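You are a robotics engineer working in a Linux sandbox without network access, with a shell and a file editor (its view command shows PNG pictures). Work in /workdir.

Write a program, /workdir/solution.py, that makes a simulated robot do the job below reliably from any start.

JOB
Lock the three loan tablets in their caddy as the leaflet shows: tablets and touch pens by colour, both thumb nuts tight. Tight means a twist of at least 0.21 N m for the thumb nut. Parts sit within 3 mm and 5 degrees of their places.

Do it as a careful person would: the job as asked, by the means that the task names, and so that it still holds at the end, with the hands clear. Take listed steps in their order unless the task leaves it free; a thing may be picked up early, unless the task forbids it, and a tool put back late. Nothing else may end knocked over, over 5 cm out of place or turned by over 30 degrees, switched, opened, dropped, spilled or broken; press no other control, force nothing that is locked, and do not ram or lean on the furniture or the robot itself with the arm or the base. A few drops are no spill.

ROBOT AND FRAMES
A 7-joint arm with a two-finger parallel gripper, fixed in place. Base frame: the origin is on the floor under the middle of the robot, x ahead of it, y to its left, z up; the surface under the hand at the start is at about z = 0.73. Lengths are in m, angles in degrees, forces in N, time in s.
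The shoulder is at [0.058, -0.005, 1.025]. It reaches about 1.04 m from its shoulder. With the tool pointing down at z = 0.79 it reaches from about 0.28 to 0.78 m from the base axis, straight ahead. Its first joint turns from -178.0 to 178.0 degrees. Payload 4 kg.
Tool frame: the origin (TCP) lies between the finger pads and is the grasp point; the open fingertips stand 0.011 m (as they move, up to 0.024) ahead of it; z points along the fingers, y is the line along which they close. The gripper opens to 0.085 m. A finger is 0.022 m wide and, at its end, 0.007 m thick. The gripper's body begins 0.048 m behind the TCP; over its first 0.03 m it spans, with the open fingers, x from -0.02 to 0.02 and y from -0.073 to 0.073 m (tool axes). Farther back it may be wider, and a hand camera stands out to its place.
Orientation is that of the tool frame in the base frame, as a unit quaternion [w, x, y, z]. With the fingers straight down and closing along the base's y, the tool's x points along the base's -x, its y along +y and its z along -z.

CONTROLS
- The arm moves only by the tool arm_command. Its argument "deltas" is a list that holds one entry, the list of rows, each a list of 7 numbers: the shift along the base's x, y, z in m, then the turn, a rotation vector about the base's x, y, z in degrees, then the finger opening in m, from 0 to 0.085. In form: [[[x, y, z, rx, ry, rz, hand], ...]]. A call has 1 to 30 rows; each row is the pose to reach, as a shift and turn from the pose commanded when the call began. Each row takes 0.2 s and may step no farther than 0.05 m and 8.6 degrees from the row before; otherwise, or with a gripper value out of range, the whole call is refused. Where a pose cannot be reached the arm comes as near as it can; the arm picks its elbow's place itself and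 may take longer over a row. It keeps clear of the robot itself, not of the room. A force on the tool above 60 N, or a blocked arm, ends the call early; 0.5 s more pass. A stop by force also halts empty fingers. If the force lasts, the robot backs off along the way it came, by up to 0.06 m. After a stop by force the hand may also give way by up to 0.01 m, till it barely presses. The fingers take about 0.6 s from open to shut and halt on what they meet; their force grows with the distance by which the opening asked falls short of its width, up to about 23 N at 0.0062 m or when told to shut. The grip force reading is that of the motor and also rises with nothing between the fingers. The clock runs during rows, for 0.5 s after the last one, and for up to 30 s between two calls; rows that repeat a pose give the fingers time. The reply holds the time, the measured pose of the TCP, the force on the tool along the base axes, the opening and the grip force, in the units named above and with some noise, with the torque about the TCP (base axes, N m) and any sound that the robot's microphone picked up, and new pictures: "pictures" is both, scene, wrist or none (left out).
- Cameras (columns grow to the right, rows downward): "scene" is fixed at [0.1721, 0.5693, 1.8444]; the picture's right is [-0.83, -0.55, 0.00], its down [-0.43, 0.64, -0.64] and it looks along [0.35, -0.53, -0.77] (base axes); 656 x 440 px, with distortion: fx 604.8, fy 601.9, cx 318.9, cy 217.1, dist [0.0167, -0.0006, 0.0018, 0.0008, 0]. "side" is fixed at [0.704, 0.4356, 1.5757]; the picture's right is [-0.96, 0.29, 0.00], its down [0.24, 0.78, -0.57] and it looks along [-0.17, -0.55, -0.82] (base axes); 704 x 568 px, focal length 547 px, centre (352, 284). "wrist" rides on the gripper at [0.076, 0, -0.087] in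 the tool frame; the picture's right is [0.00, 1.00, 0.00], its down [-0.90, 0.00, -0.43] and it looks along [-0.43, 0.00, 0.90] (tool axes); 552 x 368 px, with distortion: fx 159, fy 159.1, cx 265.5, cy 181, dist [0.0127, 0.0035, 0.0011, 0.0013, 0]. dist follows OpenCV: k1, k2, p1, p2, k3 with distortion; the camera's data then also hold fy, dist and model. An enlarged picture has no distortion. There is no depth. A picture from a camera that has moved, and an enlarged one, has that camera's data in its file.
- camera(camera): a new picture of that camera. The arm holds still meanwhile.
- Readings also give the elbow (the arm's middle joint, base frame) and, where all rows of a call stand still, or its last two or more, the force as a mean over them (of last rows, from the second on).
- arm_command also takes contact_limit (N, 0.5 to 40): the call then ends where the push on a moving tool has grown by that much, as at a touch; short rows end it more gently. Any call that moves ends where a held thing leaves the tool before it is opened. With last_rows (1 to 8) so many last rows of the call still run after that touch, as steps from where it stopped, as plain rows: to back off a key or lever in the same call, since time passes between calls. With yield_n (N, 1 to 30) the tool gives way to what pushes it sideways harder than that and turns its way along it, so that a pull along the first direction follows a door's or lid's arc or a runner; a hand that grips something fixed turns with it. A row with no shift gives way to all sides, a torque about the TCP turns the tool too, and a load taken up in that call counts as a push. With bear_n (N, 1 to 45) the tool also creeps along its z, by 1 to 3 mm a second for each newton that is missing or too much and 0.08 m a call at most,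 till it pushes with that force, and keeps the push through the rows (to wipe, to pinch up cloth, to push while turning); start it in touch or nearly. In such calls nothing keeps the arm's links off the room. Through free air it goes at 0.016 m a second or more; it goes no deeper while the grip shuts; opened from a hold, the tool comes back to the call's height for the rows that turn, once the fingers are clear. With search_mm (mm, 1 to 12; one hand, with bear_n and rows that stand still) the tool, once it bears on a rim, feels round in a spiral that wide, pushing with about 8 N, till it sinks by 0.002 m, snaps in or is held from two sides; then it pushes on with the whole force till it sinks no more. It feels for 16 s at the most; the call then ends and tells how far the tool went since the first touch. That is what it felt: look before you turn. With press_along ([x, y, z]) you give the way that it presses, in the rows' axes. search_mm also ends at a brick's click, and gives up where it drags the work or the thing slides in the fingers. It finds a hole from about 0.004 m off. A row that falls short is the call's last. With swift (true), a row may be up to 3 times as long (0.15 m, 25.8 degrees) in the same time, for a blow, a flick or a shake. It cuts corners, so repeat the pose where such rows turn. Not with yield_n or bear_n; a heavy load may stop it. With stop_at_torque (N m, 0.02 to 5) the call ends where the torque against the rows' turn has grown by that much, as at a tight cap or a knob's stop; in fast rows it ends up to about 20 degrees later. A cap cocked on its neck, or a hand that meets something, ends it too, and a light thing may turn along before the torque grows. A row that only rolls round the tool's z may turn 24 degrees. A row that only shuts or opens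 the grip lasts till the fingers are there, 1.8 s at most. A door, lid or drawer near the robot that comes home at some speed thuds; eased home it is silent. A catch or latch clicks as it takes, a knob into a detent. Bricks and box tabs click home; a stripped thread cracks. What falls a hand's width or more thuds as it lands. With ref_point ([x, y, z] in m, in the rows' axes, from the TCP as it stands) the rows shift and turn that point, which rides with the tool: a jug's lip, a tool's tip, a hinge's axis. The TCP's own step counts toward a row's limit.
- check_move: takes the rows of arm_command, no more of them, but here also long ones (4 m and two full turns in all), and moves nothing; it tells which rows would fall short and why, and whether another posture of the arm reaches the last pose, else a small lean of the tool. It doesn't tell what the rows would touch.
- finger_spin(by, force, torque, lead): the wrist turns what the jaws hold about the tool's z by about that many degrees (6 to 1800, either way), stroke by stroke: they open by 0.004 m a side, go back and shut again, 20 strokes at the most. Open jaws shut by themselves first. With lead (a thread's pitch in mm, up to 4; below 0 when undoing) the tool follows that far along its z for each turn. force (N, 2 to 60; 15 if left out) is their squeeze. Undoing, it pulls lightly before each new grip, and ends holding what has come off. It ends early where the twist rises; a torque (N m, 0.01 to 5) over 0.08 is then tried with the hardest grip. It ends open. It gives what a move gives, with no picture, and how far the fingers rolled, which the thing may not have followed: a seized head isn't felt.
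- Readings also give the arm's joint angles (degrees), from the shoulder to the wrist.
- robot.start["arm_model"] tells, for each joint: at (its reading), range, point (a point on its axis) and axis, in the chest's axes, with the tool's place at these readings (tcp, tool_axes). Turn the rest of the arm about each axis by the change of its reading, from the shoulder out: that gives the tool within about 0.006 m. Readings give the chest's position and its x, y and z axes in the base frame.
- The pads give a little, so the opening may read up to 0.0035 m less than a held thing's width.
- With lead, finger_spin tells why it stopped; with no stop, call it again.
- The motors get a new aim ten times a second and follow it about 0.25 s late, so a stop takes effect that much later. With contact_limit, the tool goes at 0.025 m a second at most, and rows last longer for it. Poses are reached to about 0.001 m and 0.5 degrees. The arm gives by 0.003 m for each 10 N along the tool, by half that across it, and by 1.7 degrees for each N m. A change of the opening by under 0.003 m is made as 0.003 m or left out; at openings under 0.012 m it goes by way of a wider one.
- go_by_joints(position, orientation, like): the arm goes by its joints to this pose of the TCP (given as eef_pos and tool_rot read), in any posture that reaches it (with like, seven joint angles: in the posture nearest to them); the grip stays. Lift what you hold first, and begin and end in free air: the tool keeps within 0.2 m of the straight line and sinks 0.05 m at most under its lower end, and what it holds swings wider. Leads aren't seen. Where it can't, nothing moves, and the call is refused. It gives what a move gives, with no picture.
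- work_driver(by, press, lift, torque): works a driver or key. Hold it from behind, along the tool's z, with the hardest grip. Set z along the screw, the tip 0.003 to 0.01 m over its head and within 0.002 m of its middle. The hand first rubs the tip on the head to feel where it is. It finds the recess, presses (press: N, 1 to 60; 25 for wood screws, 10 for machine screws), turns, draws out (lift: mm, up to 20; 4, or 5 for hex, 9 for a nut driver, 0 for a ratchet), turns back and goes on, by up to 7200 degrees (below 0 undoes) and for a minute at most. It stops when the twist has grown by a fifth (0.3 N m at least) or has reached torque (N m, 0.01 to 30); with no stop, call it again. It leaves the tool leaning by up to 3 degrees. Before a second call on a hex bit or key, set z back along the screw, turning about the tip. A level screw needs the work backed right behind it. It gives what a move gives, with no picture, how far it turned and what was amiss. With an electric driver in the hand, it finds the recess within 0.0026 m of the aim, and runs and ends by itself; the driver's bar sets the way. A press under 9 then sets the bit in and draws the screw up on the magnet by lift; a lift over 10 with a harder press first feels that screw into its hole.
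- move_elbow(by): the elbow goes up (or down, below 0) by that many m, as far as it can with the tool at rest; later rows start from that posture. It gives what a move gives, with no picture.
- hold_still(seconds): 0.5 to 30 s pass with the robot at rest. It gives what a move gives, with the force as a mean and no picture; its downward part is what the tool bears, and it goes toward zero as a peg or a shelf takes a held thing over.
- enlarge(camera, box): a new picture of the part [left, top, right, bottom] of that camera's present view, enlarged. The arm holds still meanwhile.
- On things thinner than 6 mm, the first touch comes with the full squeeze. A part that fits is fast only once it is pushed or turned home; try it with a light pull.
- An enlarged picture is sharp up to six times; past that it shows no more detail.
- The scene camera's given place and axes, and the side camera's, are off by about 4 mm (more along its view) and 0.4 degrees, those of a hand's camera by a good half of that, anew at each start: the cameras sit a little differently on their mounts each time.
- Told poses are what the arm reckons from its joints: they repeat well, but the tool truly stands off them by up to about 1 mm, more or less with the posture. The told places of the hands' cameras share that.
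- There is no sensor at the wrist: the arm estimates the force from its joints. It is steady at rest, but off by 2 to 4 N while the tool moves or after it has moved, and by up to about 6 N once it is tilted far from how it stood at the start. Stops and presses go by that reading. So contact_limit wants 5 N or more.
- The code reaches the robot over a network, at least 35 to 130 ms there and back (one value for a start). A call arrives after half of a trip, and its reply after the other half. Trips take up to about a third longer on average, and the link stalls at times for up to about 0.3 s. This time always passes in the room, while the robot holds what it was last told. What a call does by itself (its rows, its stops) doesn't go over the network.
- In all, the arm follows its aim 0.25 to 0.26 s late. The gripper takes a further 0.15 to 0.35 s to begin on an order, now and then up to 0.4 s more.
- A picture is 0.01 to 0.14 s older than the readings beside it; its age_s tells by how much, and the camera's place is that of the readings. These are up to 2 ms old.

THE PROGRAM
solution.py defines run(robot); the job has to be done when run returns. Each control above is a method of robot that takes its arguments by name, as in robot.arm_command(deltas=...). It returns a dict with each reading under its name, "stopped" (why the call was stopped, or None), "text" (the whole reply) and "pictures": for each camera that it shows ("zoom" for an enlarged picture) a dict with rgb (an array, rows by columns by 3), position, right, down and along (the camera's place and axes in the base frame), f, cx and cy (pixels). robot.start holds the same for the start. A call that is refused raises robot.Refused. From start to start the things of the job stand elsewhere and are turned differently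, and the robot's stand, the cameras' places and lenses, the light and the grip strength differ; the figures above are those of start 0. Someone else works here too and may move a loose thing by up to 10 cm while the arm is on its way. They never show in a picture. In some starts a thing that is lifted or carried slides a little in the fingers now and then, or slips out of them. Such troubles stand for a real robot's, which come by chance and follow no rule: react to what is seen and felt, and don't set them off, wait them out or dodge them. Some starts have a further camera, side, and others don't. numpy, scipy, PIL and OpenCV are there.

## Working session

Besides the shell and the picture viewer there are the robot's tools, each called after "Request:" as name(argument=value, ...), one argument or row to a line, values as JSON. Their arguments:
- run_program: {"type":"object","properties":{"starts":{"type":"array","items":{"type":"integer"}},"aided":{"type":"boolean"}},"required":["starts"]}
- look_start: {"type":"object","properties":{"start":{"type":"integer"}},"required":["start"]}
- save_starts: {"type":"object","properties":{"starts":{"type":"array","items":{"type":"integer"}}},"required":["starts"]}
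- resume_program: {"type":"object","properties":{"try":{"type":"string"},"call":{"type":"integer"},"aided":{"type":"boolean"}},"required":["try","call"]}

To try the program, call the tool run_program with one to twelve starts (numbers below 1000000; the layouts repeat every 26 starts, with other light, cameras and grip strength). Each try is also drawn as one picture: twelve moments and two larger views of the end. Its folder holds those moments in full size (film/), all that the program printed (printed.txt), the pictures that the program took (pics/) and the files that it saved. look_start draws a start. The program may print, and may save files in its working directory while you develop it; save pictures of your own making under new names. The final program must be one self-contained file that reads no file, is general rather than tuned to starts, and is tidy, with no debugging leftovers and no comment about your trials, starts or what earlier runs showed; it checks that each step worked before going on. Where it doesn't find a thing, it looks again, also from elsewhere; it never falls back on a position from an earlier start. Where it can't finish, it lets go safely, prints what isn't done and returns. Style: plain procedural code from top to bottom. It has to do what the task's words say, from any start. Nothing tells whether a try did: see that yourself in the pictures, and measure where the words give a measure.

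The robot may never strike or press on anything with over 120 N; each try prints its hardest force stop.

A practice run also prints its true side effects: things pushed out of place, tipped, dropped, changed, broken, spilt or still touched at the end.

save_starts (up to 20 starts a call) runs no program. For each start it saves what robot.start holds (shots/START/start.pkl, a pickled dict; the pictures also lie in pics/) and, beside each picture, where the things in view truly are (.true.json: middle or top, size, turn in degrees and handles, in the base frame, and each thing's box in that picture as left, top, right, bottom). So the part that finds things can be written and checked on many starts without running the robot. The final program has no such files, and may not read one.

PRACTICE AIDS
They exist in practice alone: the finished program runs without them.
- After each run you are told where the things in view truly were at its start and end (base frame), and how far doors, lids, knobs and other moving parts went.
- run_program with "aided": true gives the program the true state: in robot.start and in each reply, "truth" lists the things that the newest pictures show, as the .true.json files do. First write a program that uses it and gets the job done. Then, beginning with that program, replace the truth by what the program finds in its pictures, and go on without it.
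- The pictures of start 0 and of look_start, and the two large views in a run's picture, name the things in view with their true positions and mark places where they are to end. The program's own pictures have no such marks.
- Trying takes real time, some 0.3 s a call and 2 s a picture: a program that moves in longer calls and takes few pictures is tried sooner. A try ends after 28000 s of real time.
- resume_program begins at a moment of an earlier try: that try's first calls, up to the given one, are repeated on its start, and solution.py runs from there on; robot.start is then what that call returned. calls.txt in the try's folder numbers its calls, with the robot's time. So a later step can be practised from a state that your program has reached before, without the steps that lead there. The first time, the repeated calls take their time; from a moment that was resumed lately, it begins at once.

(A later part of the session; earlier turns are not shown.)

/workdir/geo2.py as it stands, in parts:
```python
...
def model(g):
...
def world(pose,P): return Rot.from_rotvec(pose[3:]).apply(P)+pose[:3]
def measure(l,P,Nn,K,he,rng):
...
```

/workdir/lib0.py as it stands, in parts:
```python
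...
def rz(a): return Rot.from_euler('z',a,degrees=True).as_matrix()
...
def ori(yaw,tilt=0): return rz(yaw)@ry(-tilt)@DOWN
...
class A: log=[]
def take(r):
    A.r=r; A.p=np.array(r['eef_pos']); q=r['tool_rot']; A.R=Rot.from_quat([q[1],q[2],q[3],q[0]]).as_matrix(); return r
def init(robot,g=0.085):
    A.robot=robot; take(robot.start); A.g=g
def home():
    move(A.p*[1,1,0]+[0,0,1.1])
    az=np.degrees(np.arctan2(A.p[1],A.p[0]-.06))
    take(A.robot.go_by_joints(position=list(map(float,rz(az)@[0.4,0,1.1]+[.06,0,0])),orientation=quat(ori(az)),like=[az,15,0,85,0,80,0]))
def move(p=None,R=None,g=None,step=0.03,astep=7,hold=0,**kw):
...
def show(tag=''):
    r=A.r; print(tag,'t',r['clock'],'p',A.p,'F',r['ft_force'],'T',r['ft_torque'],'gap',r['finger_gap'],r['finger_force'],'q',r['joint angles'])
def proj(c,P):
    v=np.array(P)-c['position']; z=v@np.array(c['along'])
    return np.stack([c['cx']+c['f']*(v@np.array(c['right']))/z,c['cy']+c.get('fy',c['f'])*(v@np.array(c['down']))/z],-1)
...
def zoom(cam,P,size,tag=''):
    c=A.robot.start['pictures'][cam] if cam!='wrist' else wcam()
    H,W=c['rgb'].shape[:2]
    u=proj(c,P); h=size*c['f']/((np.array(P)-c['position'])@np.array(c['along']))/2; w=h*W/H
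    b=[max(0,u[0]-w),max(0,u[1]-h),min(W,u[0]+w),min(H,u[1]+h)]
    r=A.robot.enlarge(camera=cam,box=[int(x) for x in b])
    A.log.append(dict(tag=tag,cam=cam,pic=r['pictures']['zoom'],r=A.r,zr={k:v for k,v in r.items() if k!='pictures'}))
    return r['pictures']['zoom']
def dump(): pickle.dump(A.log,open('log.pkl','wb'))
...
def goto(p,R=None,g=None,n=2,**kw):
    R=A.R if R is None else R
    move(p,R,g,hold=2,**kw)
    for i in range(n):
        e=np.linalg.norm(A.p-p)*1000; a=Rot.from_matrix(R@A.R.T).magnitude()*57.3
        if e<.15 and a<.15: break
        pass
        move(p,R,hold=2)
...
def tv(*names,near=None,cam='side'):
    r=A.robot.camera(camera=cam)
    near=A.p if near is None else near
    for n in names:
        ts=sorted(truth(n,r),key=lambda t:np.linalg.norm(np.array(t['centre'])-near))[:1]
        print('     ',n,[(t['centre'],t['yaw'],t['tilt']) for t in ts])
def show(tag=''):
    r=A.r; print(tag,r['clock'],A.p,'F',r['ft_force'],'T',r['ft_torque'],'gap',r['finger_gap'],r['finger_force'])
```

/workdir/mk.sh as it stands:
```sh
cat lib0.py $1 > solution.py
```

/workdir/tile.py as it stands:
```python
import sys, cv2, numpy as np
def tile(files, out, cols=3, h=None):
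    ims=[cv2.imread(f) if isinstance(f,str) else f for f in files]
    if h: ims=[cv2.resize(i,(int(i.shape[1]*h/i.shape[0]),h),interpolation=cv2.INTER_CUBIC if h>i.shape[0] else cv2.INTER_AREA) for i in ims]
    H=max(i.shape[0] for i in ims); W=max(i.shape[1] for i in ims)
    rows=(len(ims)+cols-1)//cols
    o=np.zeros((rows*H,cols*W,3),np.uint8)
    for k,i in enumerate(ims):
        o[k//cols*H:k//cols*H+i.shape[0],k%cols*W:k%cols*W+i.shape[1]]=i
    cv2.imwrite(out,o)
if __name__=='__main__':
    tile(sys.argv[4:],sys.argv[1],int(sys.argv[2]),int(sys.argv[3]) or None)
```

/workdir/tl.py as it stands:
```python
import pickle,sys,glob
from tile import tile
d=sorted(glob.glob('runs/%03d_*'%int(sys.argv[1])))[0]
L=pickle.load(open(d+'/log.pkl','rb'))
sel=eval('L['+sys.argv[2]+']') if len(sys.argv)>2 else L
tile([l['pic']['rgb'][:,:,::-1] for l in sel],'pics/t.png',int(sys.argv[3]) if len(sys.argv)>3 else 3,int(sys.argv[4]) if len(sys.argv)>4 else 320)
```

```bash
cd /workdir
cat > e1.py <<'EOF'
def raw(d,hold=0,w=(0,0,0),**kw):
    r=take(A.robot.arm_command(deltas=[[[*map(float,d),*map(float,w),A.g]]*(1+hold)],**kw)); return r
def run(robot):
    init(robot); home()
    B=np.array([.627,-.327,.754])
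    move([.6,-.35,.9],ori(0,15),.02)
    P0=A.p.copy(); R0=A.R.copy()
    def pr(t): print(t,(A.p-P0)*1000,Rot.from_matrix(A.R@R0.T).as_rotvec(degrees=True).round(2),A.r['ft_force'])
    for i in range(3): raw([0,0,0]); pr('still')
    take(robot.hold_still(seconds=1)); pr('hold')
    for i in range(8): raw([0,.0002,0]); pr('y+.2')
    for i in range(8): raw([0,-.0002,0]); pr('y-.2')
    for i in range(3):
        raw([0,0,-.01]); pr('dn'); raw([0,0,.01]); pr('up')
    for i in range(2):
        raw([0,0,0],w=[0,0,.3]); pr('rot')
    move([.55,-.327,1.0],g=.085)
    for P,yaw,tilt in (([.53,-.327,.93],0,25),([.40,-.327,1.15],0,25),([.45,-.2,1.0],0,25),([.40,-.5,1.0],0,25),([.35,-.327,.93],0,25),([.62,-.327,.96],0,10),([.55,-.327,1.0],-90,0),([.55,-.327,1.0],-40,0),([.55,-.327,1.0],60,0)):
        move(P,ori(yaw,tilt),hold=3); zoom('wrist',B,.3,'base')
    move([.47,-.327,.85],ori(0,25),hold=3)
    for d in ([-.1,0,0],[-.065,.02,0],[.1,0,0],[0,.09,.14],[0,-.09,.14],[0,.09,.07]): zoom('wrist',B+d,.06,'basefine')
    move([.44,-.327,.84],ori(0,0),g=0); move([.44,-.327,.765])
    move([.51,-.327,.765],step=.005,contact_limit=25); show(); tv('caddy base')
    move([.44,-.327,.765]);move([.44,-.327,.9]); tv('caddy base')
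    dump()
EOF
sh mk.sh e1.py
```

```text
(no output)
```

Request:
run_program(
  starts=[0],
  aided=true,
)

```text
start 0: the program crashed; ended at 67 s after 55 calls; force stops 0; side effects: none; picture: runs/008_start0/film.png
truly, at the start (base frame, m): caddy base middle [0.627, -0.327, 0.815], turned -90.0 degrees; loan tablet middle [0.605, -0.017, 0.803], turned -90.0 degrees; loan tablet middle [0.605, 0.015, 0.803], turned -90.0 degrees; loan tablet middle [0.605, 0.048, 0.803], turned -90.0 degrees; divider middle [0.605, 0.08, 0.776], turned -90.0 degrees; divider middle [0.605, 0.107, 0.776], turned -90.0 degrees; divider middle [0.605, 0.134, 0.776], turned -90.0 degrees; divider middle [0.605, 0.161, 0.776], turned -90.0 degrees; touch pen middle [0.63, 0.22, 0.789], turned -90.0 degrees; touch pen middle [0.67, 0.22, 0.789], turned -90.0 degrees; touch pen middle [0.71, 0.22, 0.789], turned -90.0 degrees; lock bar middle [0.652, -0.162, 0.736], turned 9.0 degrees; spacer sleeve middle [0.744, 0.222, 0.748], turned 137.0 degrees; spacer sleeve middle [0.739, 0.18, 0.748], turned -32.0 degrees; thumb nut middle [0.429, -0.193, 0.737], turned 105.0 degrees; thumb nut middle [0.445, -0.104, 0.737], turned -85.0 degrees
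truly, at the end (base frame, m): caddy base middle [0.627, -0.327, 0.815], turned -90.0 degrees; loan tablet middle [0.605, -0.017, 0.803], turned -90.0 degrees; loan tablet middle [0.605, 0.015, 0.803], turned -90.0 degrees; loan tablet middle [0.605, 0.048, 0.803], turned -90.0 degrees; divider middle [0.605, 0.08, 0.776], turned -90.0 degrees; divider middle [0.605, 0.107, 0.776], turned -90.0 degrees; divider middle [0.605, 0.134, 0.776], turned -90.0 degrees; divider middle [0.605, 0.161, 0.776], turned -90.0 degrees; touch pen middle [0.63, 0.22, 0.789], turned -90.0 degrees; touch pen middle [0.67, 0.22, 0.789], turned -90.0 degrees; touch pen middle [0.71, 0.22, 0.789], turned -90.0 degrees; lock bar middle [0.652, -0.162, 0.736], turned 9.0 degrees; spacer sleeve middle [0.744, 0.222, 0.748], turned 137.0 degrees; spacer sleeve middle [0.739, 0.18, 0.748], turned -32.0 degrees; thumb nut middle [0.429, -0.193, 0.737], turned 105.0 degrees; thumb nut middle [0.445, -0.104, 0.737], turned -85.0 degrees
still [-0.7  0.2 -0.2] [0. 0. 0.] [0.3, 0.7, 1.6]
still [-0.7  0.2 -0.1] [0. 0. 0.] [0.3, 0.9, 1.9]
still [-0.7  0.2 -0.2] [0. 0. 0.] [0.3, 0.8, 1.6]
hold [-0.7  0.2 -0.1] [0. 0. 0.] [0.3, 0.9, 1.7]
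y+.2 [-0.7  0.2 -0.1] [0. 0. 0.] [0.3, 0.8, 1.6]
y+.2 [-0.7  0.2 -0.1] [0. 0. 0.] [0.2, 0.7, 1.7]
y+.2 [-0.7  0.2 -0.1] [0. 0. 0.] [0.3, 0.9, 1.7]
y+.2 [-0.7  0.2 -0.1] [0. 0. 0.] [0.2, 0.8, 1.7]
y+.2 [-0.7  0.2 -0.1] [0. 0. 0.] [0.3, 0.8, 1.7]
y+.2 [-0.5  1.6 -0.1] [0. 0. 0.] [-0.1, 0.4, 1.6]
y+.2 [-0.5  1.6 -0.1] [0. 0. 0.] [0.0, 0.1, 1.7]
y+.2 [-0.5  1.6 -0.2] [0. 0. 0.] [0.0, 0.1, 1.8]
y-.2 [-0.5  1.6 -0.1] [0. 0. 0.] [0.1, 0.3, 1.7]
y-.2 [-0.5  1.6 -0.1] [0. 0. 0.] [-0.1, 0.3, 1.7]
y-.2 [-0.5  1.5 -0.1] [0. 0. 0.] [-0.1, 0.3, 1.7]
y-.2 [-0.5  1.6 -0.1] [0. 0. 0.] [0.2, 0.3, 1.6]
y-.2 [-0.9  0.3  0. ] [0. 0. 0.] [0.2, 1.4, 1.8]
y-.2 [-0.9  0.5 -0.1] [0. 0. 0.] [0.4, 1.5, 1.9]
y-.2 [-0.9  0.5  0. ] [0. 0. 0.] [0.4, 1.4, 1.7]
y-.2 [-0.9  0.5  0. ] [0. 0. 0.] [0.2, 1.4, 1.7]
dn [-0.4  0.  -9.6] [0. 0. 0.] [-0.7, 2.0, 0.3]
up [-0.7  0.3  0.1] [0. 0. 0.] [-1.4, 0.3, 0.0]
dn [ -0.6  -0.1 -10.8] [0. 0. 0.] [-2.2, 0.9, 1.5]
up [-1.1  0.2 -0.7] [0. 0. 0.] [-1.8, 1.0, 0.9]
dn [ -0.6   0.1 -10.2] [-0.   -0.11 -0.  ] [-1.1, 0.2, 1.4]
up [-0.9 -0.2 -0.2] [0. 0. 0.] [-1.1, 0.5, 0.4]
rot [-0.8  0.   0.1] [0. 0. 0.] [-1.2, 0.5, 0.3]
rot [-0.7 -0.3 -0.5] [-0.08 -0.    0.57] [-1.7, -0.2, 0.0]
Traceback (most recent call last):
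  File "solution.py", line 93, in run
    for d in ([-.1,0,0],[-.065,.02,0],[.1,0,0],[0,.09,.14],[0,-.09,.14],[0,.09,.07]): zoom('wrist',B+d,.06,'basefine')
                                                                                      ~~~~^^^^^^^^^^^^^^^^^^^^^^^^^^^^
  File "solution.py", line 45, in zoom
    r=A.robot.enlarge(camera=cam,box=[int(x) for x in b])
Refused: -50 is not a number from 0 to 368
```

```bash
cd /workdir
python3 - <<'EOF'
s=open('lib0.py').read()
s=s.replace("    b=[max(0,u[0]-w)","    u=np.clip(u,10,[W-10,H-10])\n    b=[max(0,u[0]-w)")
open('lib0.py','w').write(s)
s=open('e1.py').read()
a=s.index("    move([.6,-.35,.9]"); b=s.index("    move([.55,-.327,1.0],g=.085)")
s=s[:a]+s[b:]
s=s.replace("move([.47,-.327,.85],ori(0,25),hold=3)","move([.52,-.327,.93],ori(0,20),hold=3)")
s=s.replace("zoom('wrist',B+d,.06,'basefine')","zoom('wrist',B+d,.07,'basefine')")
s=s.replace("    move([.44,-.327,.84]","    move([.44,-.327,.93],ori(0,20),hold=3)\n    for d in ([0,.09,.14],[0,-.09,.14],[0,.09,.07]): zoom('wrist',B+d,.07,'post')\n    move([.44,-.327,.84]")
open('e1.py','w').write(s)
EOF
sh mk.sh e1.py
```

```text
(no output)
```

Request:
run_program(
  starts=[0],
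  aided=true,
)

```text
start 0: the program ran to its end; ended at 54 s after 39 calls; force stops 0; side effects: none; picture: runs/009_start0/film.png
truly, at the start (base frame, m): caddy base middle [0.627, -0.327, 0.815], turned -90.0 degrees; loan tablet middle [0.605, -0.017, 0.803], turned -90.0 degrees; loan tablet middle [0.605, 0.015, 0.803], turned -90.0 degrees; loan tablet middle [0.605, 0.048, 0.803], turned -90.0 degrees; divider middle [0.605, 0.08, 0.776], turned -90.0 degrees; divider middle [0.605, 0.107, 0.776], turned -90.0 degrees; divider middle [0.605, 0.134, 0.776], turned -90.0 degrees; divider middle [0.605, 0.161, 0.776], turned -90.0 degrees; touch pen middle [0.63, 0.22, 0.789], turned -90.0 degrees; touch pen middle [0.67, 0.22, 0.789], turned -90.0 degrees; touch pen middle [0.71, 0.22, 0.789], turned -90.0 degrees; lock bar middle [0.652, -0.162, 0.736], turned 9.0 degrees; spacer sleeve middle [0.744, 0.222, 0.748], turned 137.0 degrees; spacer sleeve middle [0.739, 0.18, 0.748], turned -32.0 degrees; thumb nut middle [0.429, -0.193, 0.737], turned 105.0 degrees; thumb nut middle [0.445, -0.104, 0.737], turned -85.0 degrees
truly, at the end (base frame, m): caddy base middle [0.648, -0.327, 0.815], turned -90.0 degrees; loan tablet middle [0.605, -0.017, 0.803], turned -90.0 degrees; loan tablet middle [0.605, 0.015, 0.803], turned -90.0 degrees; loan tablet middle [0.605, 0.048, 0.803], turned -90.0 degrees; divider middle [0.605, 0.08, 0.776], turned -90.0 degrees; divider middle [0.605, 0.107, 0.776], turned -90.0 degrees; divider middle [0.605, 0.134, 0.776], turned -90.0 degrees; divider middle [0.605, 0.161, 0.776], turned -90.0 degrees; touch pen middle [0.63, 0.22, 0.789], turned -90.0 degrees; touch pen middle [0.67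, 0.22, 0.789], turned -90.0 degrees; touch pen middle [0.71, 0.22, 0.789], turned -90.0 degrees; lock bar middle [0.652, -0.162, 0.736], turned 9.0 degrees; spacer sleeve middle [0.744, 0.222, 0.748], turned 137.0 degrees; spacer sleeve middle [0.739, 0.18, 0.748], turned -32.0 degrees; thumb nut middle [0.429, -0.193, 0.737], turned 105.0 degrees; thumb nut middle [0.445, -0.104, 0.737], turned -85.0 degrees
 51.3 [ 0.5047 -0.3275  0.7646] F [-10.0, 0.6, 2.2] T [0.15, -0.17, 0.13] gap 0.0 13.0
      caddy base [([0.648, -0.327, 0.815], -90.0, 0)]
      caddy base [([0.648, -0.327, 0.815], -90.0, 0)]
```

```bash
cd /workdir && python3 tl.py 9 9: 3 340
```

```text
(no output)
```

View /workdir/pics/t.png

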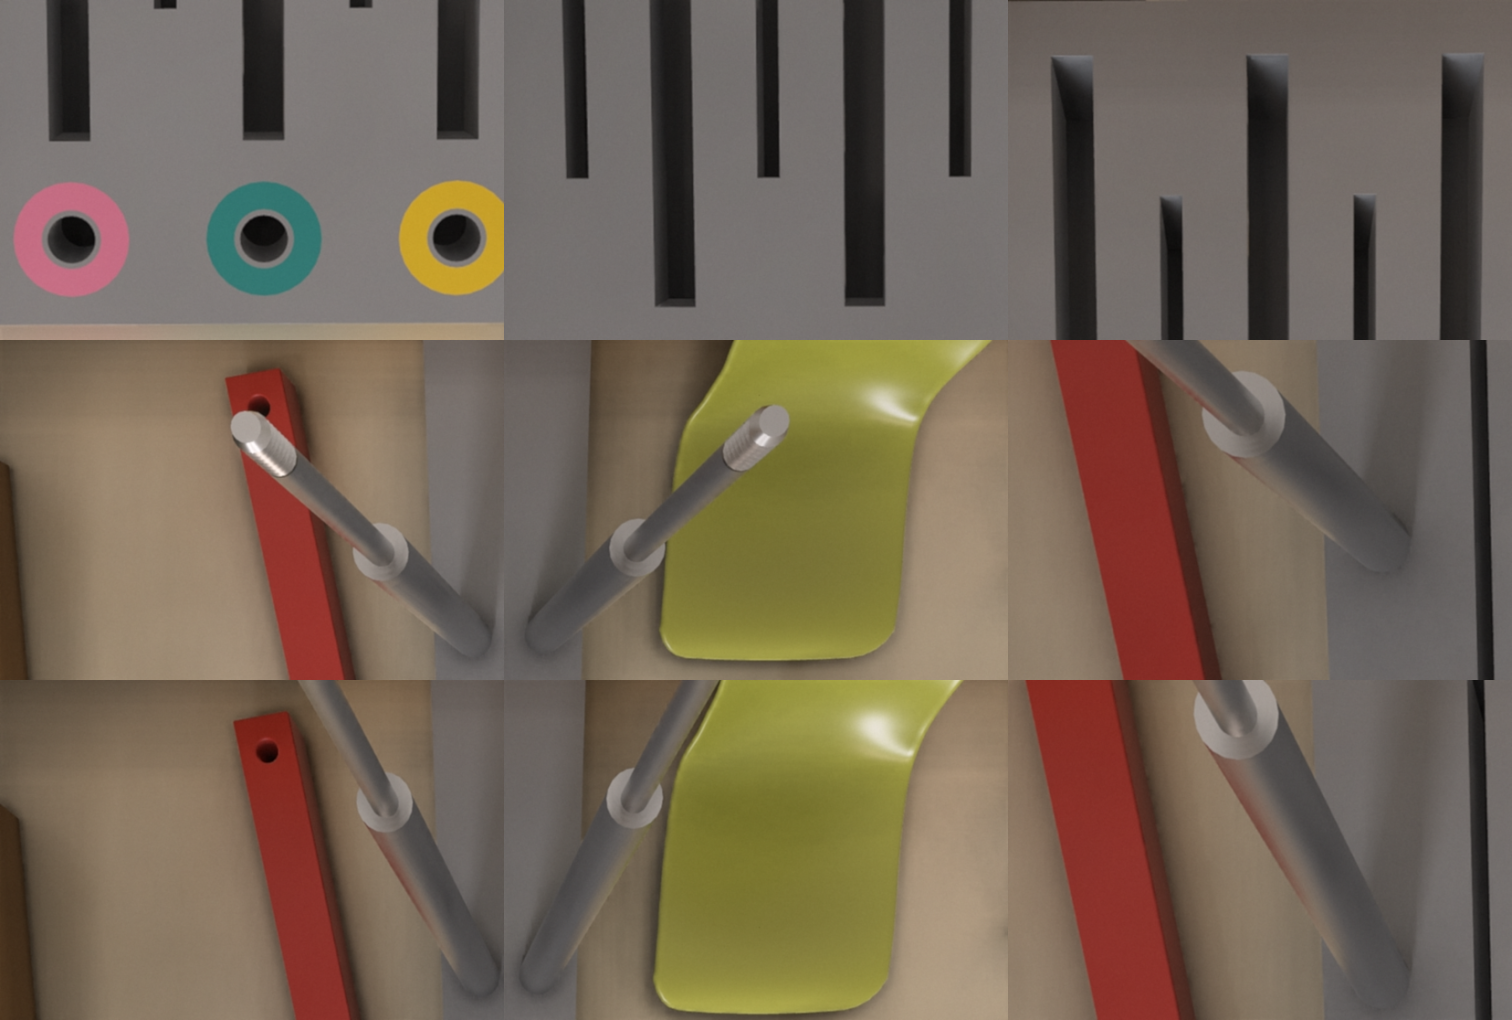

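```bash
cd /workdir && cat > geo3.py <<'EOF'
from geo2 import *
import geo2
L9=pickle.load(open('runs/009_start0/log.pkl','rb'))
V=[l for l in L+L9[:12] if l['tag'].startswith('base')]
for l in V: l['pic']['rgb']=255*(l['pic']['rgb']/255.)**2.2*2.5
x=np.r_[.64203,-.32636,.7552,0,0,0.01,-.0007,.0008,-.0047,-.0022,.002,-.004,.04039,0,.2161,.008,.1616,.0041,-.12915,.012,.0046]
for rng in (.002,.001,.0007):
    P,Nn,K=model(x[12:]); Rm=Rot.from_rotvec(x[3:6])
    obs=[measure(l,world(x[:6],P),Rm.apply(Nn),K,x[6:12],rng) for l in V]
    def res(x,sep=False):
        P=world(x[:6],model(x[12:])[0])
        r=[(((proj(l,P,x[6:12])-q)*n).sum(1)/sc*1000)[ok] for l,(ok,q,n,sc) in zip(V,obs)]
        return r if sep else np.concatenate(r+[x[13:14]*1e6])
    x=least_squares(res,x,loss='cauchy',f_scale=.3,x_scale=1e-3).x
    print(x[:3]*1000,np.degrees(x[3:6]),'he',x[6:9]*1000,np.degrees(x[9:12]),dict(zip(names,np.round(x[12:]*1000,2).tolist())))
P=model(x[12:])[0]
for l,(ok,q,n,sc) in zip(V,obs):
    f=lambda d:np.r_[(((proj(l,world(x[:6]+np.r_[d[:3],0,0,d[3]],model(x[12:]+np.r_[0,0,d[4],d[5],d[6],d[7],0,d[8],d[9]])[0]),x[6:12])-q)*n).sum(1)/sc*1000)[ok],d*30]
    s=least_squares(f,np.zeros(10),loss='cauchy',f_scale=.2,x_scale=1e-3)
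    print(l['tag'],round(sc.mean()/1000,1),(s.x[:3]*1000).round(2),np.degrees(s.x[3:4]).round(2),((s.x[4:]+x[12:][[2,3,4,5,7,8]])*1000).round(2),np.median(np.abs(s.fun)).round(3))
np.save('x009.npy',x)
EOF
python3 geo3.py
```

```text
mount,bias [ 75.732   0.022 -87.129   0.638   0.734  -0.493] res [0.141 0.093 0.166]
[ 641.788 -326.429  755.153] [0.032 0.054 0.264] he [ 0.348  0.284 -1.413] [-0.107 -0.124  0.023] {'pitch': 39.94, 'su': 0.0, 'tl': 214.18, 'tw': 8.48, 'dl': 160.37, 'dw': 4.6, 'ru': -127.68, 'rr': 11.86, 'hr': 4.96}
[ 641.787 -326.427  755.163] [0.03  0.052 0.266] he [ 0.342  0.289 -1.419] [-0.107 -0.122  0.021] {'pitch': 39.94, 'su': 0.0, 'tl': 214.18, 'tw': 8.48, 'dl': 160.37, 'dw': 4.6, 'ru': -127.68, 'rr': 11.88, 'hr': 4.99}
[ 641.788 -326.427  755.163] [0.03  0.052 0.266] he [ 0.341  0.29  -1.418] [-0.107 -0.122  0.021] {'pitch': 39.94, 'su': 0.0, 'tl': 214.19, 'tw': 8.48, 'dl': 160.37, 'dw': 4.6, 'ru': -127.68, 'rr': 11.88, 'hr': 4.99}
base 1.2 [0.14 0.15 0.41] [0.03] [214.17   8.44 160.27   4.54  11.84   5.04] 0.033
base 1.2 [0.19 0.04 0.13] [0.02] [214.35   8.45 160.26   4.55  11.88   5.06] 0.034
base 1.2 [0.14 0.05 0.15] [-0.05] [214.18   8.45 160.27   4.56  11.85   5.03] 0.037
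base 1.2 [-0.12  0.08 -0.46] [-0.01] [214.38   8.53 160.31   4.62  11.88   5.07] 0.061
base 1.3 [-0.13 -0.03 -0.11] [-0.] [214.28   8.46 160.32   4.58  11.9    5.02] 0.031
base 1.2 [-0.18 -0.06  0.09] [-0.03] [214.07   8.44 160.27   4.55  11.85   5.  ] 0.037
base 1.3 [ 0.1   0.05 -0.33] [0.03] [214.32   8.51 160.48   4.62  11.87   5.03] 0.055
base 1.3 [0.22 0.07 0.09] [0.] [214.26   8.42 160.31   4.54  11.89   4.97] 0.042
base 1.4 [ 0.01 -0.16  0.26] [-0.02] [214.25   8.5  160.25   4.6   11.91   4.94] 0.057
base 1.3 [-0.12 -0.04 -0.35] [0.02] [214.48   8.5  160.54   4.6   11.88   5.03] 0.061
base 1.2 [ 0.18 -0.12 -0.17] [0.] [214.18   8.46 160.24   4.54  11.82   5.  ] 0.037
basefine 3.5 [-0.14 -0.19  0.2 ] [0.01] [214.48   8.53 160.35   4.69  11.93   4.96] 0.021
basefine 3.5 [-0.26 -0.15  0.1 ] [0.01] [214.39   8.52 160.22   4.71  11.93   4.96] 0.022
basefine 3.3 [ 0.   -0.19  0.35] [0.01] [214.21   8.55 160.32   4.69  11.88   4.99] 0.021
basefine 3.3 [ 0.   -0.18  0.2 ] [0.01] [214.18   8.51 160.37   4.7   11.88   4.99] 0.032
basefine 3.3 [-0.47 -0.21  0.28] [0.02] [213.13   8.46 161.16   4.67  11.88   4.99] 0.038
basefine 3.2 [-0.5  -0.26  0.44] [0.01] [213.28   8.54 161.02   4.66  11.88   4.99] 0.026
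base 1.2 [0.26 0.11 0.18] [-0.] [214.35   8.48 160.21   4.63  11.89   5.04] 0.067
base 1.2 [-0.1  -0.13  0.27] [0.01] [214.52   8.55 160.33   4.56  11.89   5.07] 0.06
base 1.2 [0.22 0.2  0.44] [0.] [214.38   8.53 160.27   4.66  11.9    5.1 ] 0.06
base 1.2 [0.03 0.03 0.02] [-0.02] [214.39   8.56 160.14   4.67  11.9    5.08] 0.062
base 1.2 [ 0.08 -0.13 -0.07] [-0.] [214.42   8.46 160.45   4.64  11.89   5.1 ] 0.066
base 1.2 [0.01 0.   0.2 ] [-0.] [214.11   8.49 160.26   4.63  11.83   5.06] 0.064
base 1.2 [-0.29  0.05 -0.22] [0.03] [214.14   8.52 160.49   4.65  11.88   5.05] 0.057
base 1.2 [ 0.39  0.42 -0.16] [0.03] [214.3    8.43 160.26   4.51  11.82   5.03] 0.037
base 1.2 [-0.29 -0.01 -0.25] [-0.06] [214.21   8.47 160.38   4.54  11.88   5.06] 0.035
basefine 5.4 [-0.41 -0.25  0.19] [-0.01] [214.46   8.59 160.37   4.59  11.93   4.97] 0.017
basefine 5.3 [-0.33 -0.23 -0.03] [-0.01] [214.38   8.59 160.34   4.72  11.88   4.99] 0.014
basefine 5.1 [-0.38 -0.25  0.03] [0.01] [214.56   8.58 159.8    4.7   11.88   4.99] 0.02
```

```bash
cd /workdir && cat > geo4.py <<'EOF'
from geo1 import *
x=np.load('x009.npy'); he=x[6:12]
L9=pickle.load(open('runs/009_start0/log.pkl','rb'))
W=lambda P:Rot.from_rotvec(x[3:6]).apply(P)+x[:3]
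a=np.linspace(0,6.283,60); circ=lambda c,r:np.array(c)+r*np.stack([np.cos(a),np.sin(a),0*a],1)
ims=[]
for l in L9[12:18]:
    im=cv2.resize(l['pic']['rgb'][:,:,::-1],None,fx=2,fy=2,interpolation=cv2.INTER_CUBIC)
    for v in (-.09,.09):
        for z,r in ((0,.008),(.084,.008),(.084,.004),(.132,.004),(.144,.0032)):
            u=proj(l,W(circ([0,v,z],r)),he)
            for q in u[::2]: cv2.circle(im,(int((2*q[0]+.5)*8),int((2*q[1]+.5)*8)),6,(0,255,0),-1,cv2.LINE_AA,3)
    ims.append(im)
tile([ims[0][:,300:1104],ims[1][:,:804],ims[3][:,300:1104],ims[4][:,:804]],'pics/t.png',2,600)
EOF
python3 geo4.py
```

```text
(no output)
```

View /workdir/pics/t.png

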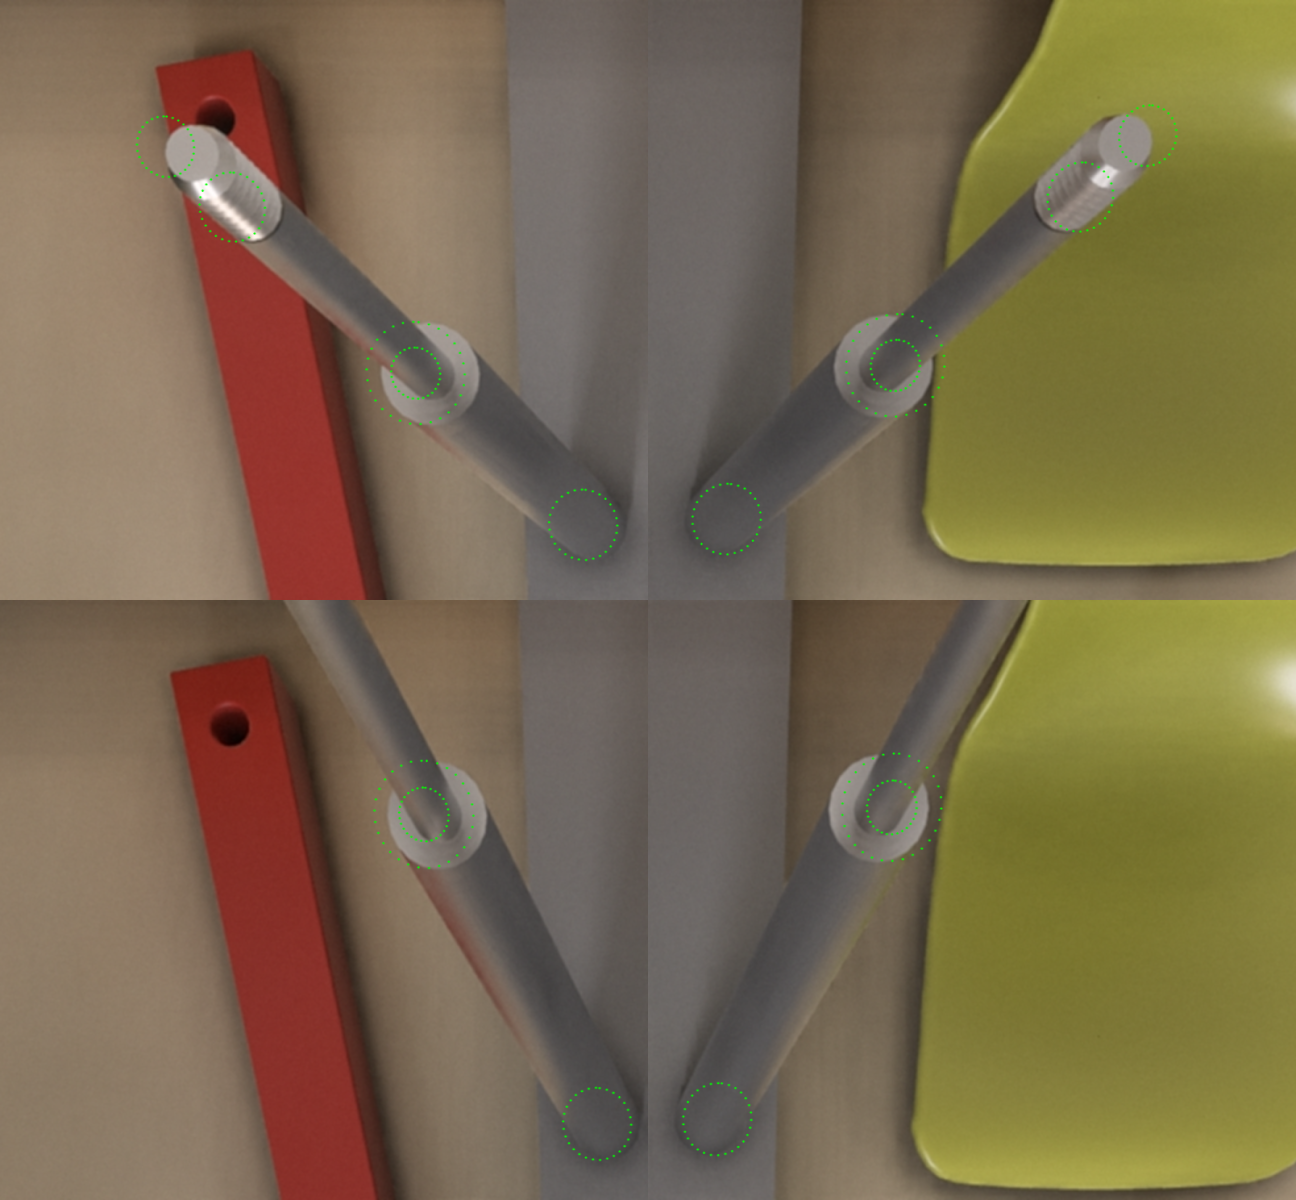

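```bash
cd /workdir && cat >> geo4.py <<'EOF'
k=744/600
def px(a,b,off): return np.array([(a*k+off)/2-.25,b*k/2-.25])
obs=[(12,1,'t',px(192,153,300)),(13,-1,'t',px(477,143,0)),(12,1,'s',px(430,374,300)),(13,-1,'s',px(235,365,0)),(15,1,'s',px(437,215,300)),(16,-1,'s',px(231,209,0))]
def f(y): return np.concatenate([proj(L9[i],W(np.array([y[0],s*y[1],y[2] if t=='t' else y[3]])),he)-u for i,s,t,u in obs])
s=least_squares(f,[0,.09,.144,.084]); print(s.x*1000,s.fun)
EOF
python3 geo4.py
cat > e1.py <<'EOF'
S=np.array([.64115,-.32716,0]); BY=.266
def tipz(g): return .011+.0132*np.sqrt(max(0,1-(g/.085)**2))
def raw(rows,**kw):
    r=take(A.robot.arm_command(deltas=[[[*map(float,x),A.g] for x in rows]],**kw)); return r
def msg(r): print('   MSG',r['stopped'],[l for l in r['text'].split('\n') if not any(l.startswith(k) for k in ('clock','eef','tool_rot','ft_','finger_','joint','elbow','chest'))])
def run(robot):
    init(robot); home()
    for y,v,err,yawerr in ((.161,-.06,[0,.0012],0),(.134,-.02,[.0015,-.001],0),(.107,.02,[0.001,.001],.5)):
        off=-.012; T=32
        R=ori(0,T)
        c=np.array([.605+off,y,.819-.012]); P=c-R[:,2]*.010
        move(P+[0,0,.1],R,.016)
        move(P+[0,0,.03]); move(P,step=.005,contact_limit=6); show('down'); P=A.p.copy()
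        move(g=0); show('shut')
        move(A.p+[0,0,.03],step=.005); move(A.p+[0,0,.17],step=.02); tv('divider')
        R=ori(BY+yawerr,T)
        Q=S+rz(BY)@[P[0]-.605+err[0],v+err[1],0]; z=P[2]-.734+.7556
        move(Q+[0,0,1.02],R,step=.02); move(Q+[0,0,z+.01],R,step=.02); goto(Q+[0,0,z+.003],R); show('over'); print(Q,z); tv('divider')
        r=raw([[0]*6]*3,bear_n=8,search_mm=3,press_along=[0,0,-1]); show('search'); msg(r); tv('divider','caddy base')
        zoom('side',A.p+[0,0,-.05],.2)
        move(g=.016,hold=2)
        move(A.p-A.R[:,2]*.03); move(A.p+[0,0,.15]); tv('divider','caddy base',near=Q+[0,0,.8])
    dump()
EOF
sh mk.sh e1.py
```

```text
[ -0.061  87.982 142.842  83.828] [-1.177  0.073 -1.394 -0.317 -0.958 -0.252 -0.468  0.677 -0.109  0.252 -0.275 -0.297]
```

Request:
run_program(
  starts=[0],
  aided=true,
)

```text
start 0: the program ran to its end; ended at 143 s after 62 calls; force stops 0; side effects: none; picture: runs/010_start0/film.png
truly, at the start (base frame, m): caddy base middle [0.627, -0.327, 0.815], turned -90.0 degrees; loan tablet middle [0.605, -0.017, 0.803], turned -90.0 degrees; loan tablet middle [0.605, 0.015, 0.803], turned -90.0 degrees; loan tablet middle [0.605, 0.048, 0.803], turned -90.0 degrees; divider middle [0.605, 0.08, 0.776], turned -90.0 degrees; divider middle [0.605, 0.107, 0.776], turned -90.0 degrees; divider middle [0.605, 0.134, 0.776], turned -90.0 degrees; divider middle [0.605, 0.161, 0.776], turned -90.0 degrees; touch pen middle [0.63, 0.22, 0.789], turned -90.0 degrees; touch pen middle [0.67, 0.22, 0.789], turned -90.0 degrees; touch pen middle [0.71, 0.22, 0.789], turned -90.0 degrees; lock bar middle [0.652, -0.162, 0.736], turned 9.0 degrees; spacer sleeve middle [0.744, 0.222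, 0.748], turned 137.0 degrees; spacer sleeve middle [0.739, 0.18, 0.748], turned -32.0 degrees; thumb nut middle [0.429, -0.193, 0.737], turned 105.0 degrees; thumb nut middle [0.445, -0.104, 0.737], turned -85.0 degrees
truly, at the end (base frame, m): caddy base middle [0.63, -0.326, 0.815], turned -91.0 degrees; loan tablet middle [0.605, -0.017, 0.803], turned -90.0 degrees; loan tablet middle [0.605, 0.015, 0.803], turned -90.0 degrees; loan tablet middle [0.605, 0.048, 0.803], turned -90.0 degrees; divider middle [0.605, 0.08, 0.776], turned -90.0 degrees; divider middle [0.644, -0.306, 0.778], turned -91.0 degrees; divider middle [0.644, -0.345, 0.779], turned -91.0 degrees; divider middle [0.643, -0.386, 0.778], turned -91.0 degrees; touch pen middle [0.63, 0.22, 0.789], turned -90.0 degrees; touch pen middle [0.67, 0.22, 0.789], turned -90.0 degrees; touch pen middle [0.71, 0.22, 0.789], turned -90.0 degrees; lock bar middle [0.652, -0.162, 0.736], turned 9.0 degrees; spacer sleeve middle [0.744, 0.222, 0.748], turned 137.0 degrees; spacer sleeve middle [0.739, 0.18, 0.748], turned -32.0 degrees; thumb nut middle [0.429, -0.193, 0.737], turned 105.0 degrees; thumb nut middle [0.445, -0.104, 0.737], turned -85.0 degrees
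ince the first touch: [0.0018, 0.0013, -0.0007]']
      divider [([0.643, -0.386, 0.778], -91.0, 0)]
      caddy base [([0.63, -0.326, 0.815], -91.0, 0)]
      divider [([0.643, -0.386, 0.778], -91.0, 0)]
      caddy base [([0.63, -0.326, 0.815], -91.0, 0)]
down 66.0 [0.5879 0.1342 0.8158] F [-0.9, 0.3, 1.0] T [0.0, 0.08, -0.01] gap 0.016 0.0
shut 67.2 [0.588  0.1341 0.816 ] F [-0.9, 0.2, 1.2] T [-0.02, 0.09, -0.01] gap 0.004 19.3
      divider [([0.605, 0.135, 0.976], -90.0, 0)]
over 83.5 [ 0.626  -0.3484  0.8405] F [0.3, 1.0, 0.6] T [-0.08, 0.38, 0.07] gap 0.004 19.4
[ 0.6256 -0.3482  0.    ] 0.8374
      divider [([0.643, -0.348, 0.801], -90.0, 0)]
search 92.3 [ 0.6262 -0.3454  0.8173] F [-0.1, 2.1, 2.8] T [-0.16, 0.4, -0.09] gap 0.004 19.7
   MSG stopped in row 3: it sank and bears again, or is held from two sides; the commanded pose is now the measured one ['mean force: [0.23, 1.25, 6.53]', 'the tool went since the first touch: [-0.0003, 0.0035, -0.0207]', 'stopped in row 3: it sank and bears again, or is held from two sides; the commanded pose is now the measured one']
      divider [([0.644, -0.346, 0.778], -91.0, 1)]
      caddy base [([0.63, -0.326, 0.815], -91.0, 0)]
      divider [([0.644, -0.345, 0.779], -91.0, 2)]
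      caddy base [([0.63, -0.326, 0.815], -91.0, 0)]
STOP stopped in row 6: the force on the tool changed by as much as was asked; the commanded pose now lies on the row's line, as far along as the tool got
down 103.6 [0.5878 0.1082 0.8251] F [0.2, 2.8, 2.2] T [-0.08, 0.4, -0.1] gap 0.0156 0.0
shut 104.7 [0.5877 0.1071 0.826 ] F [1.2, 1.3, 3.3] T [-0.02, 0.41, -0.01] gap 0.004 19.5
      divider [([0.604, 0.107, 0.975], -90.0, 0)]
over 120.6 [ 0.6257 -0.3064  0.8524] F [-0.6, 0.6, 10.9] T [-0.05, -0.01, 0.09] gap 0.004 19.7
[ 0.6249 -0.3062  0.    ] 0.8467
      divider [([0.643, -0.306, 0.798], -89.0, 0)]
search 137.9 [ 0.6272 -0.3069  0.8322] F [-0.7, 0.0, 2.2] T [0.07, 0.17, 0.0] gap 0.004 19.5
   MSG stopped in row 3: it sank and bears again, or is held from two sides; the commanded pose is now the measured one ['mean force: [0.59, 0.57, 7.23]', 'the tool went since the first touch: [0.0016, -0.0005, -0.0203]', 'stopped in row 3: it sank and bears again, or is held from two sides; the commanded pose is now the measured one']
      divider [([0.644, -0.307, 0.778], -91.0, 0)]
      caddy base [([0.63, -0.326, 0.815], -91.0, 0)]
      divider [([0.644, -0.306, 0.778], -91.0, 0)]
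      caddy base [([0.63, -0.326, 0.815], -91.0, 0)]
```

```bash
cd /workdir && head -8 runs/010_start0/printed.txt | cut -c1-330
cat >> lib0.py <<'EOF'
def raw(rows,**kw):
    r=take(A.robot.arm_command(deltas=[[[*map(float,x),A.g] for x in rows]],**kw)); return r
def msg(r): print('   MSG',[l for l in r['text'].split('\n') if not any(l.startswith(k) for k in ('clock','eef','tool_rot','ft_','finger_','joint','elbow','chest'))])
EOF
cat > e1.py <<'EOF'
S=np.array([.64115,-.32716,0]); BY=.266
def run(robot):
    init(robot); home()
    for (x,y),v,yaw in (((.739,.18),-.088,0),((.744,.222),.088,0)):
        T=20
        R=ori(yaw,T)
        c=np.array([x,y,.766-.008]); P=c-R[:,2]*.012
        move(P+[0,0,.15],R,.028)
        move(P+[0,0,.04]); zoom('wrist',c,.08); move(P,step=.005,contact_limit=6); show('down'); P=A.p.copy()
        move(g=0); show('shut'); tv('spacer sleeve')
        move(A.p+[0,0,.2],step=.02); tv('spacer sleeve'); zoom('wrist',A.p,.06)
        yw=-35
        R=ori(yw,T)
        Q=S+rz(BY)@[0,v,0]+rz(yw-yaw)@((P-[x,y,0])*[1,1,0]); z=P[2]-.730+.8985
        move(Q+[0,0,1.0],R,step=.02); move(Q+[0,0,z+.01],R,step=.02); goto(Q+[0,0,z+.003],R); show('over'); tv('spacer sleeve')
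        r=move(Q+[0,0,z-.058],step=.005,contact_limit=6); show('ins')
        if r['stopped'] and A.p[2]>z-.01:
            r=raw([[0]*6]*3,bear_n=6,search_mm=3,press_along=[0,0,-1]); show('search'); msg(r)
        tv('spacer sleeve','caddy base')
        move(g=.03,hold=2)
        move(A.p+[0,0,.1]); tv('spacer sleeve',near=Q+[0,0,.8])
    R=ori(9,0); P=np.array([.652,-.162,.7325+.023])
    move(P+[0,0,.2],R,.04); zoom('wrist',P,.25); move(P+[0,0,.03]); move(P,step=.005,contact_limit=6); show('down'); P=A.p.copy()
    move(g=0); show('shut'); tv('lock bar')
    move(A.p+[0,0,.22],step=.02); tv('lock bar'); zoom('wrist',A.p,.25)
    R=ori(BY-90,0); z=P[2]-.730+.8985
    move(S+[0,0,.96],R,step=.02); goto(S+[0,0,z+.003],R); show('over'); tv('lock bar'); zoom('side',A.p,.25)
    r=move(S+[0,0,z-.025],step=.005,contact_limit=6); show('ins'); tv('lock bar')
    if r['stopped'] and A.p[2]>z-.01:
        r=raw([[0]*6]*3,bear_n=6,search_mm=3,press_along=[0,0,-1]); show('search'); msg(r)
    tv('lock bar','caddy base')
    move(g=.04,hold=2); move(A.p+[0,0,.05]); tv('lock bar')
    R=ori(-20,0); P=np.array([.445,-.104,.733+.022])
    move(P+[0,0,.22],R,.045); move(P+[0,0,.06]); zoom('wrist',P-[0,0,.02],.06); move(P,step=.005,contact_limit=6); show('down'); P=A.p.copy()
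    move(g=0); show('shut'); tv('thumb nut')
    move(A.p+[0,0,.22],step=.02); tv('thumb nut'); zoom('wrist',A.p,.06)
    Q=S+rz(BY)@[0,.088,0]; z=P[2]-.730+.8985
    move(Q+[0,0,.96],R,step=.02); goto(Q+[0,0,z+.003],R); show('over'); tv('thumb nut')
    r=move(Q+[0,0,z-.008],step=.003,contact_limit=5); show('ins'); tv('thumb nut'); zoom('side',A.p,.08)
    dump()
EOF
sh mk.sh e1.py
```

```text
down 17.3 [0.5877 0.1623 0.8152] F [-1.3, 0.2, 0.7] T [0.13, 0.01, 0.06] gap 0.016 0.0
shut 18.5 [0.5876 0.162  0.8151] F [-1.2, -0.5, 0.7] T [0.09, 0.05, 0.07] gap 0.004 19.3
      divider [([0.605, 0.162, 0.977], -90.0, 0)]
over 35.0 [ 0.6249 -0.3863  0.84  ] F [-0.2, 1.3, 0.9] T [-0.02, 0.29, -0.04] gap 0.004 20.0
[ 0.6241 -0.386   0.    ] 0.8368000000000001
      divider [([0.642, -0.386, 0.801], -90.0, 0)]
search 53.9 [ 0.6262 -0.3862  0.8164] F [-7.7, 1.8, 6.5] T [0.11, -0.13, 0.23] gap 0.004 19.8
   MSG None ['mean force: [-1.0, 1.09, 8.41]', 'the tool went since the first touch: [0.0018, 0.0013, -0.0007]']
```

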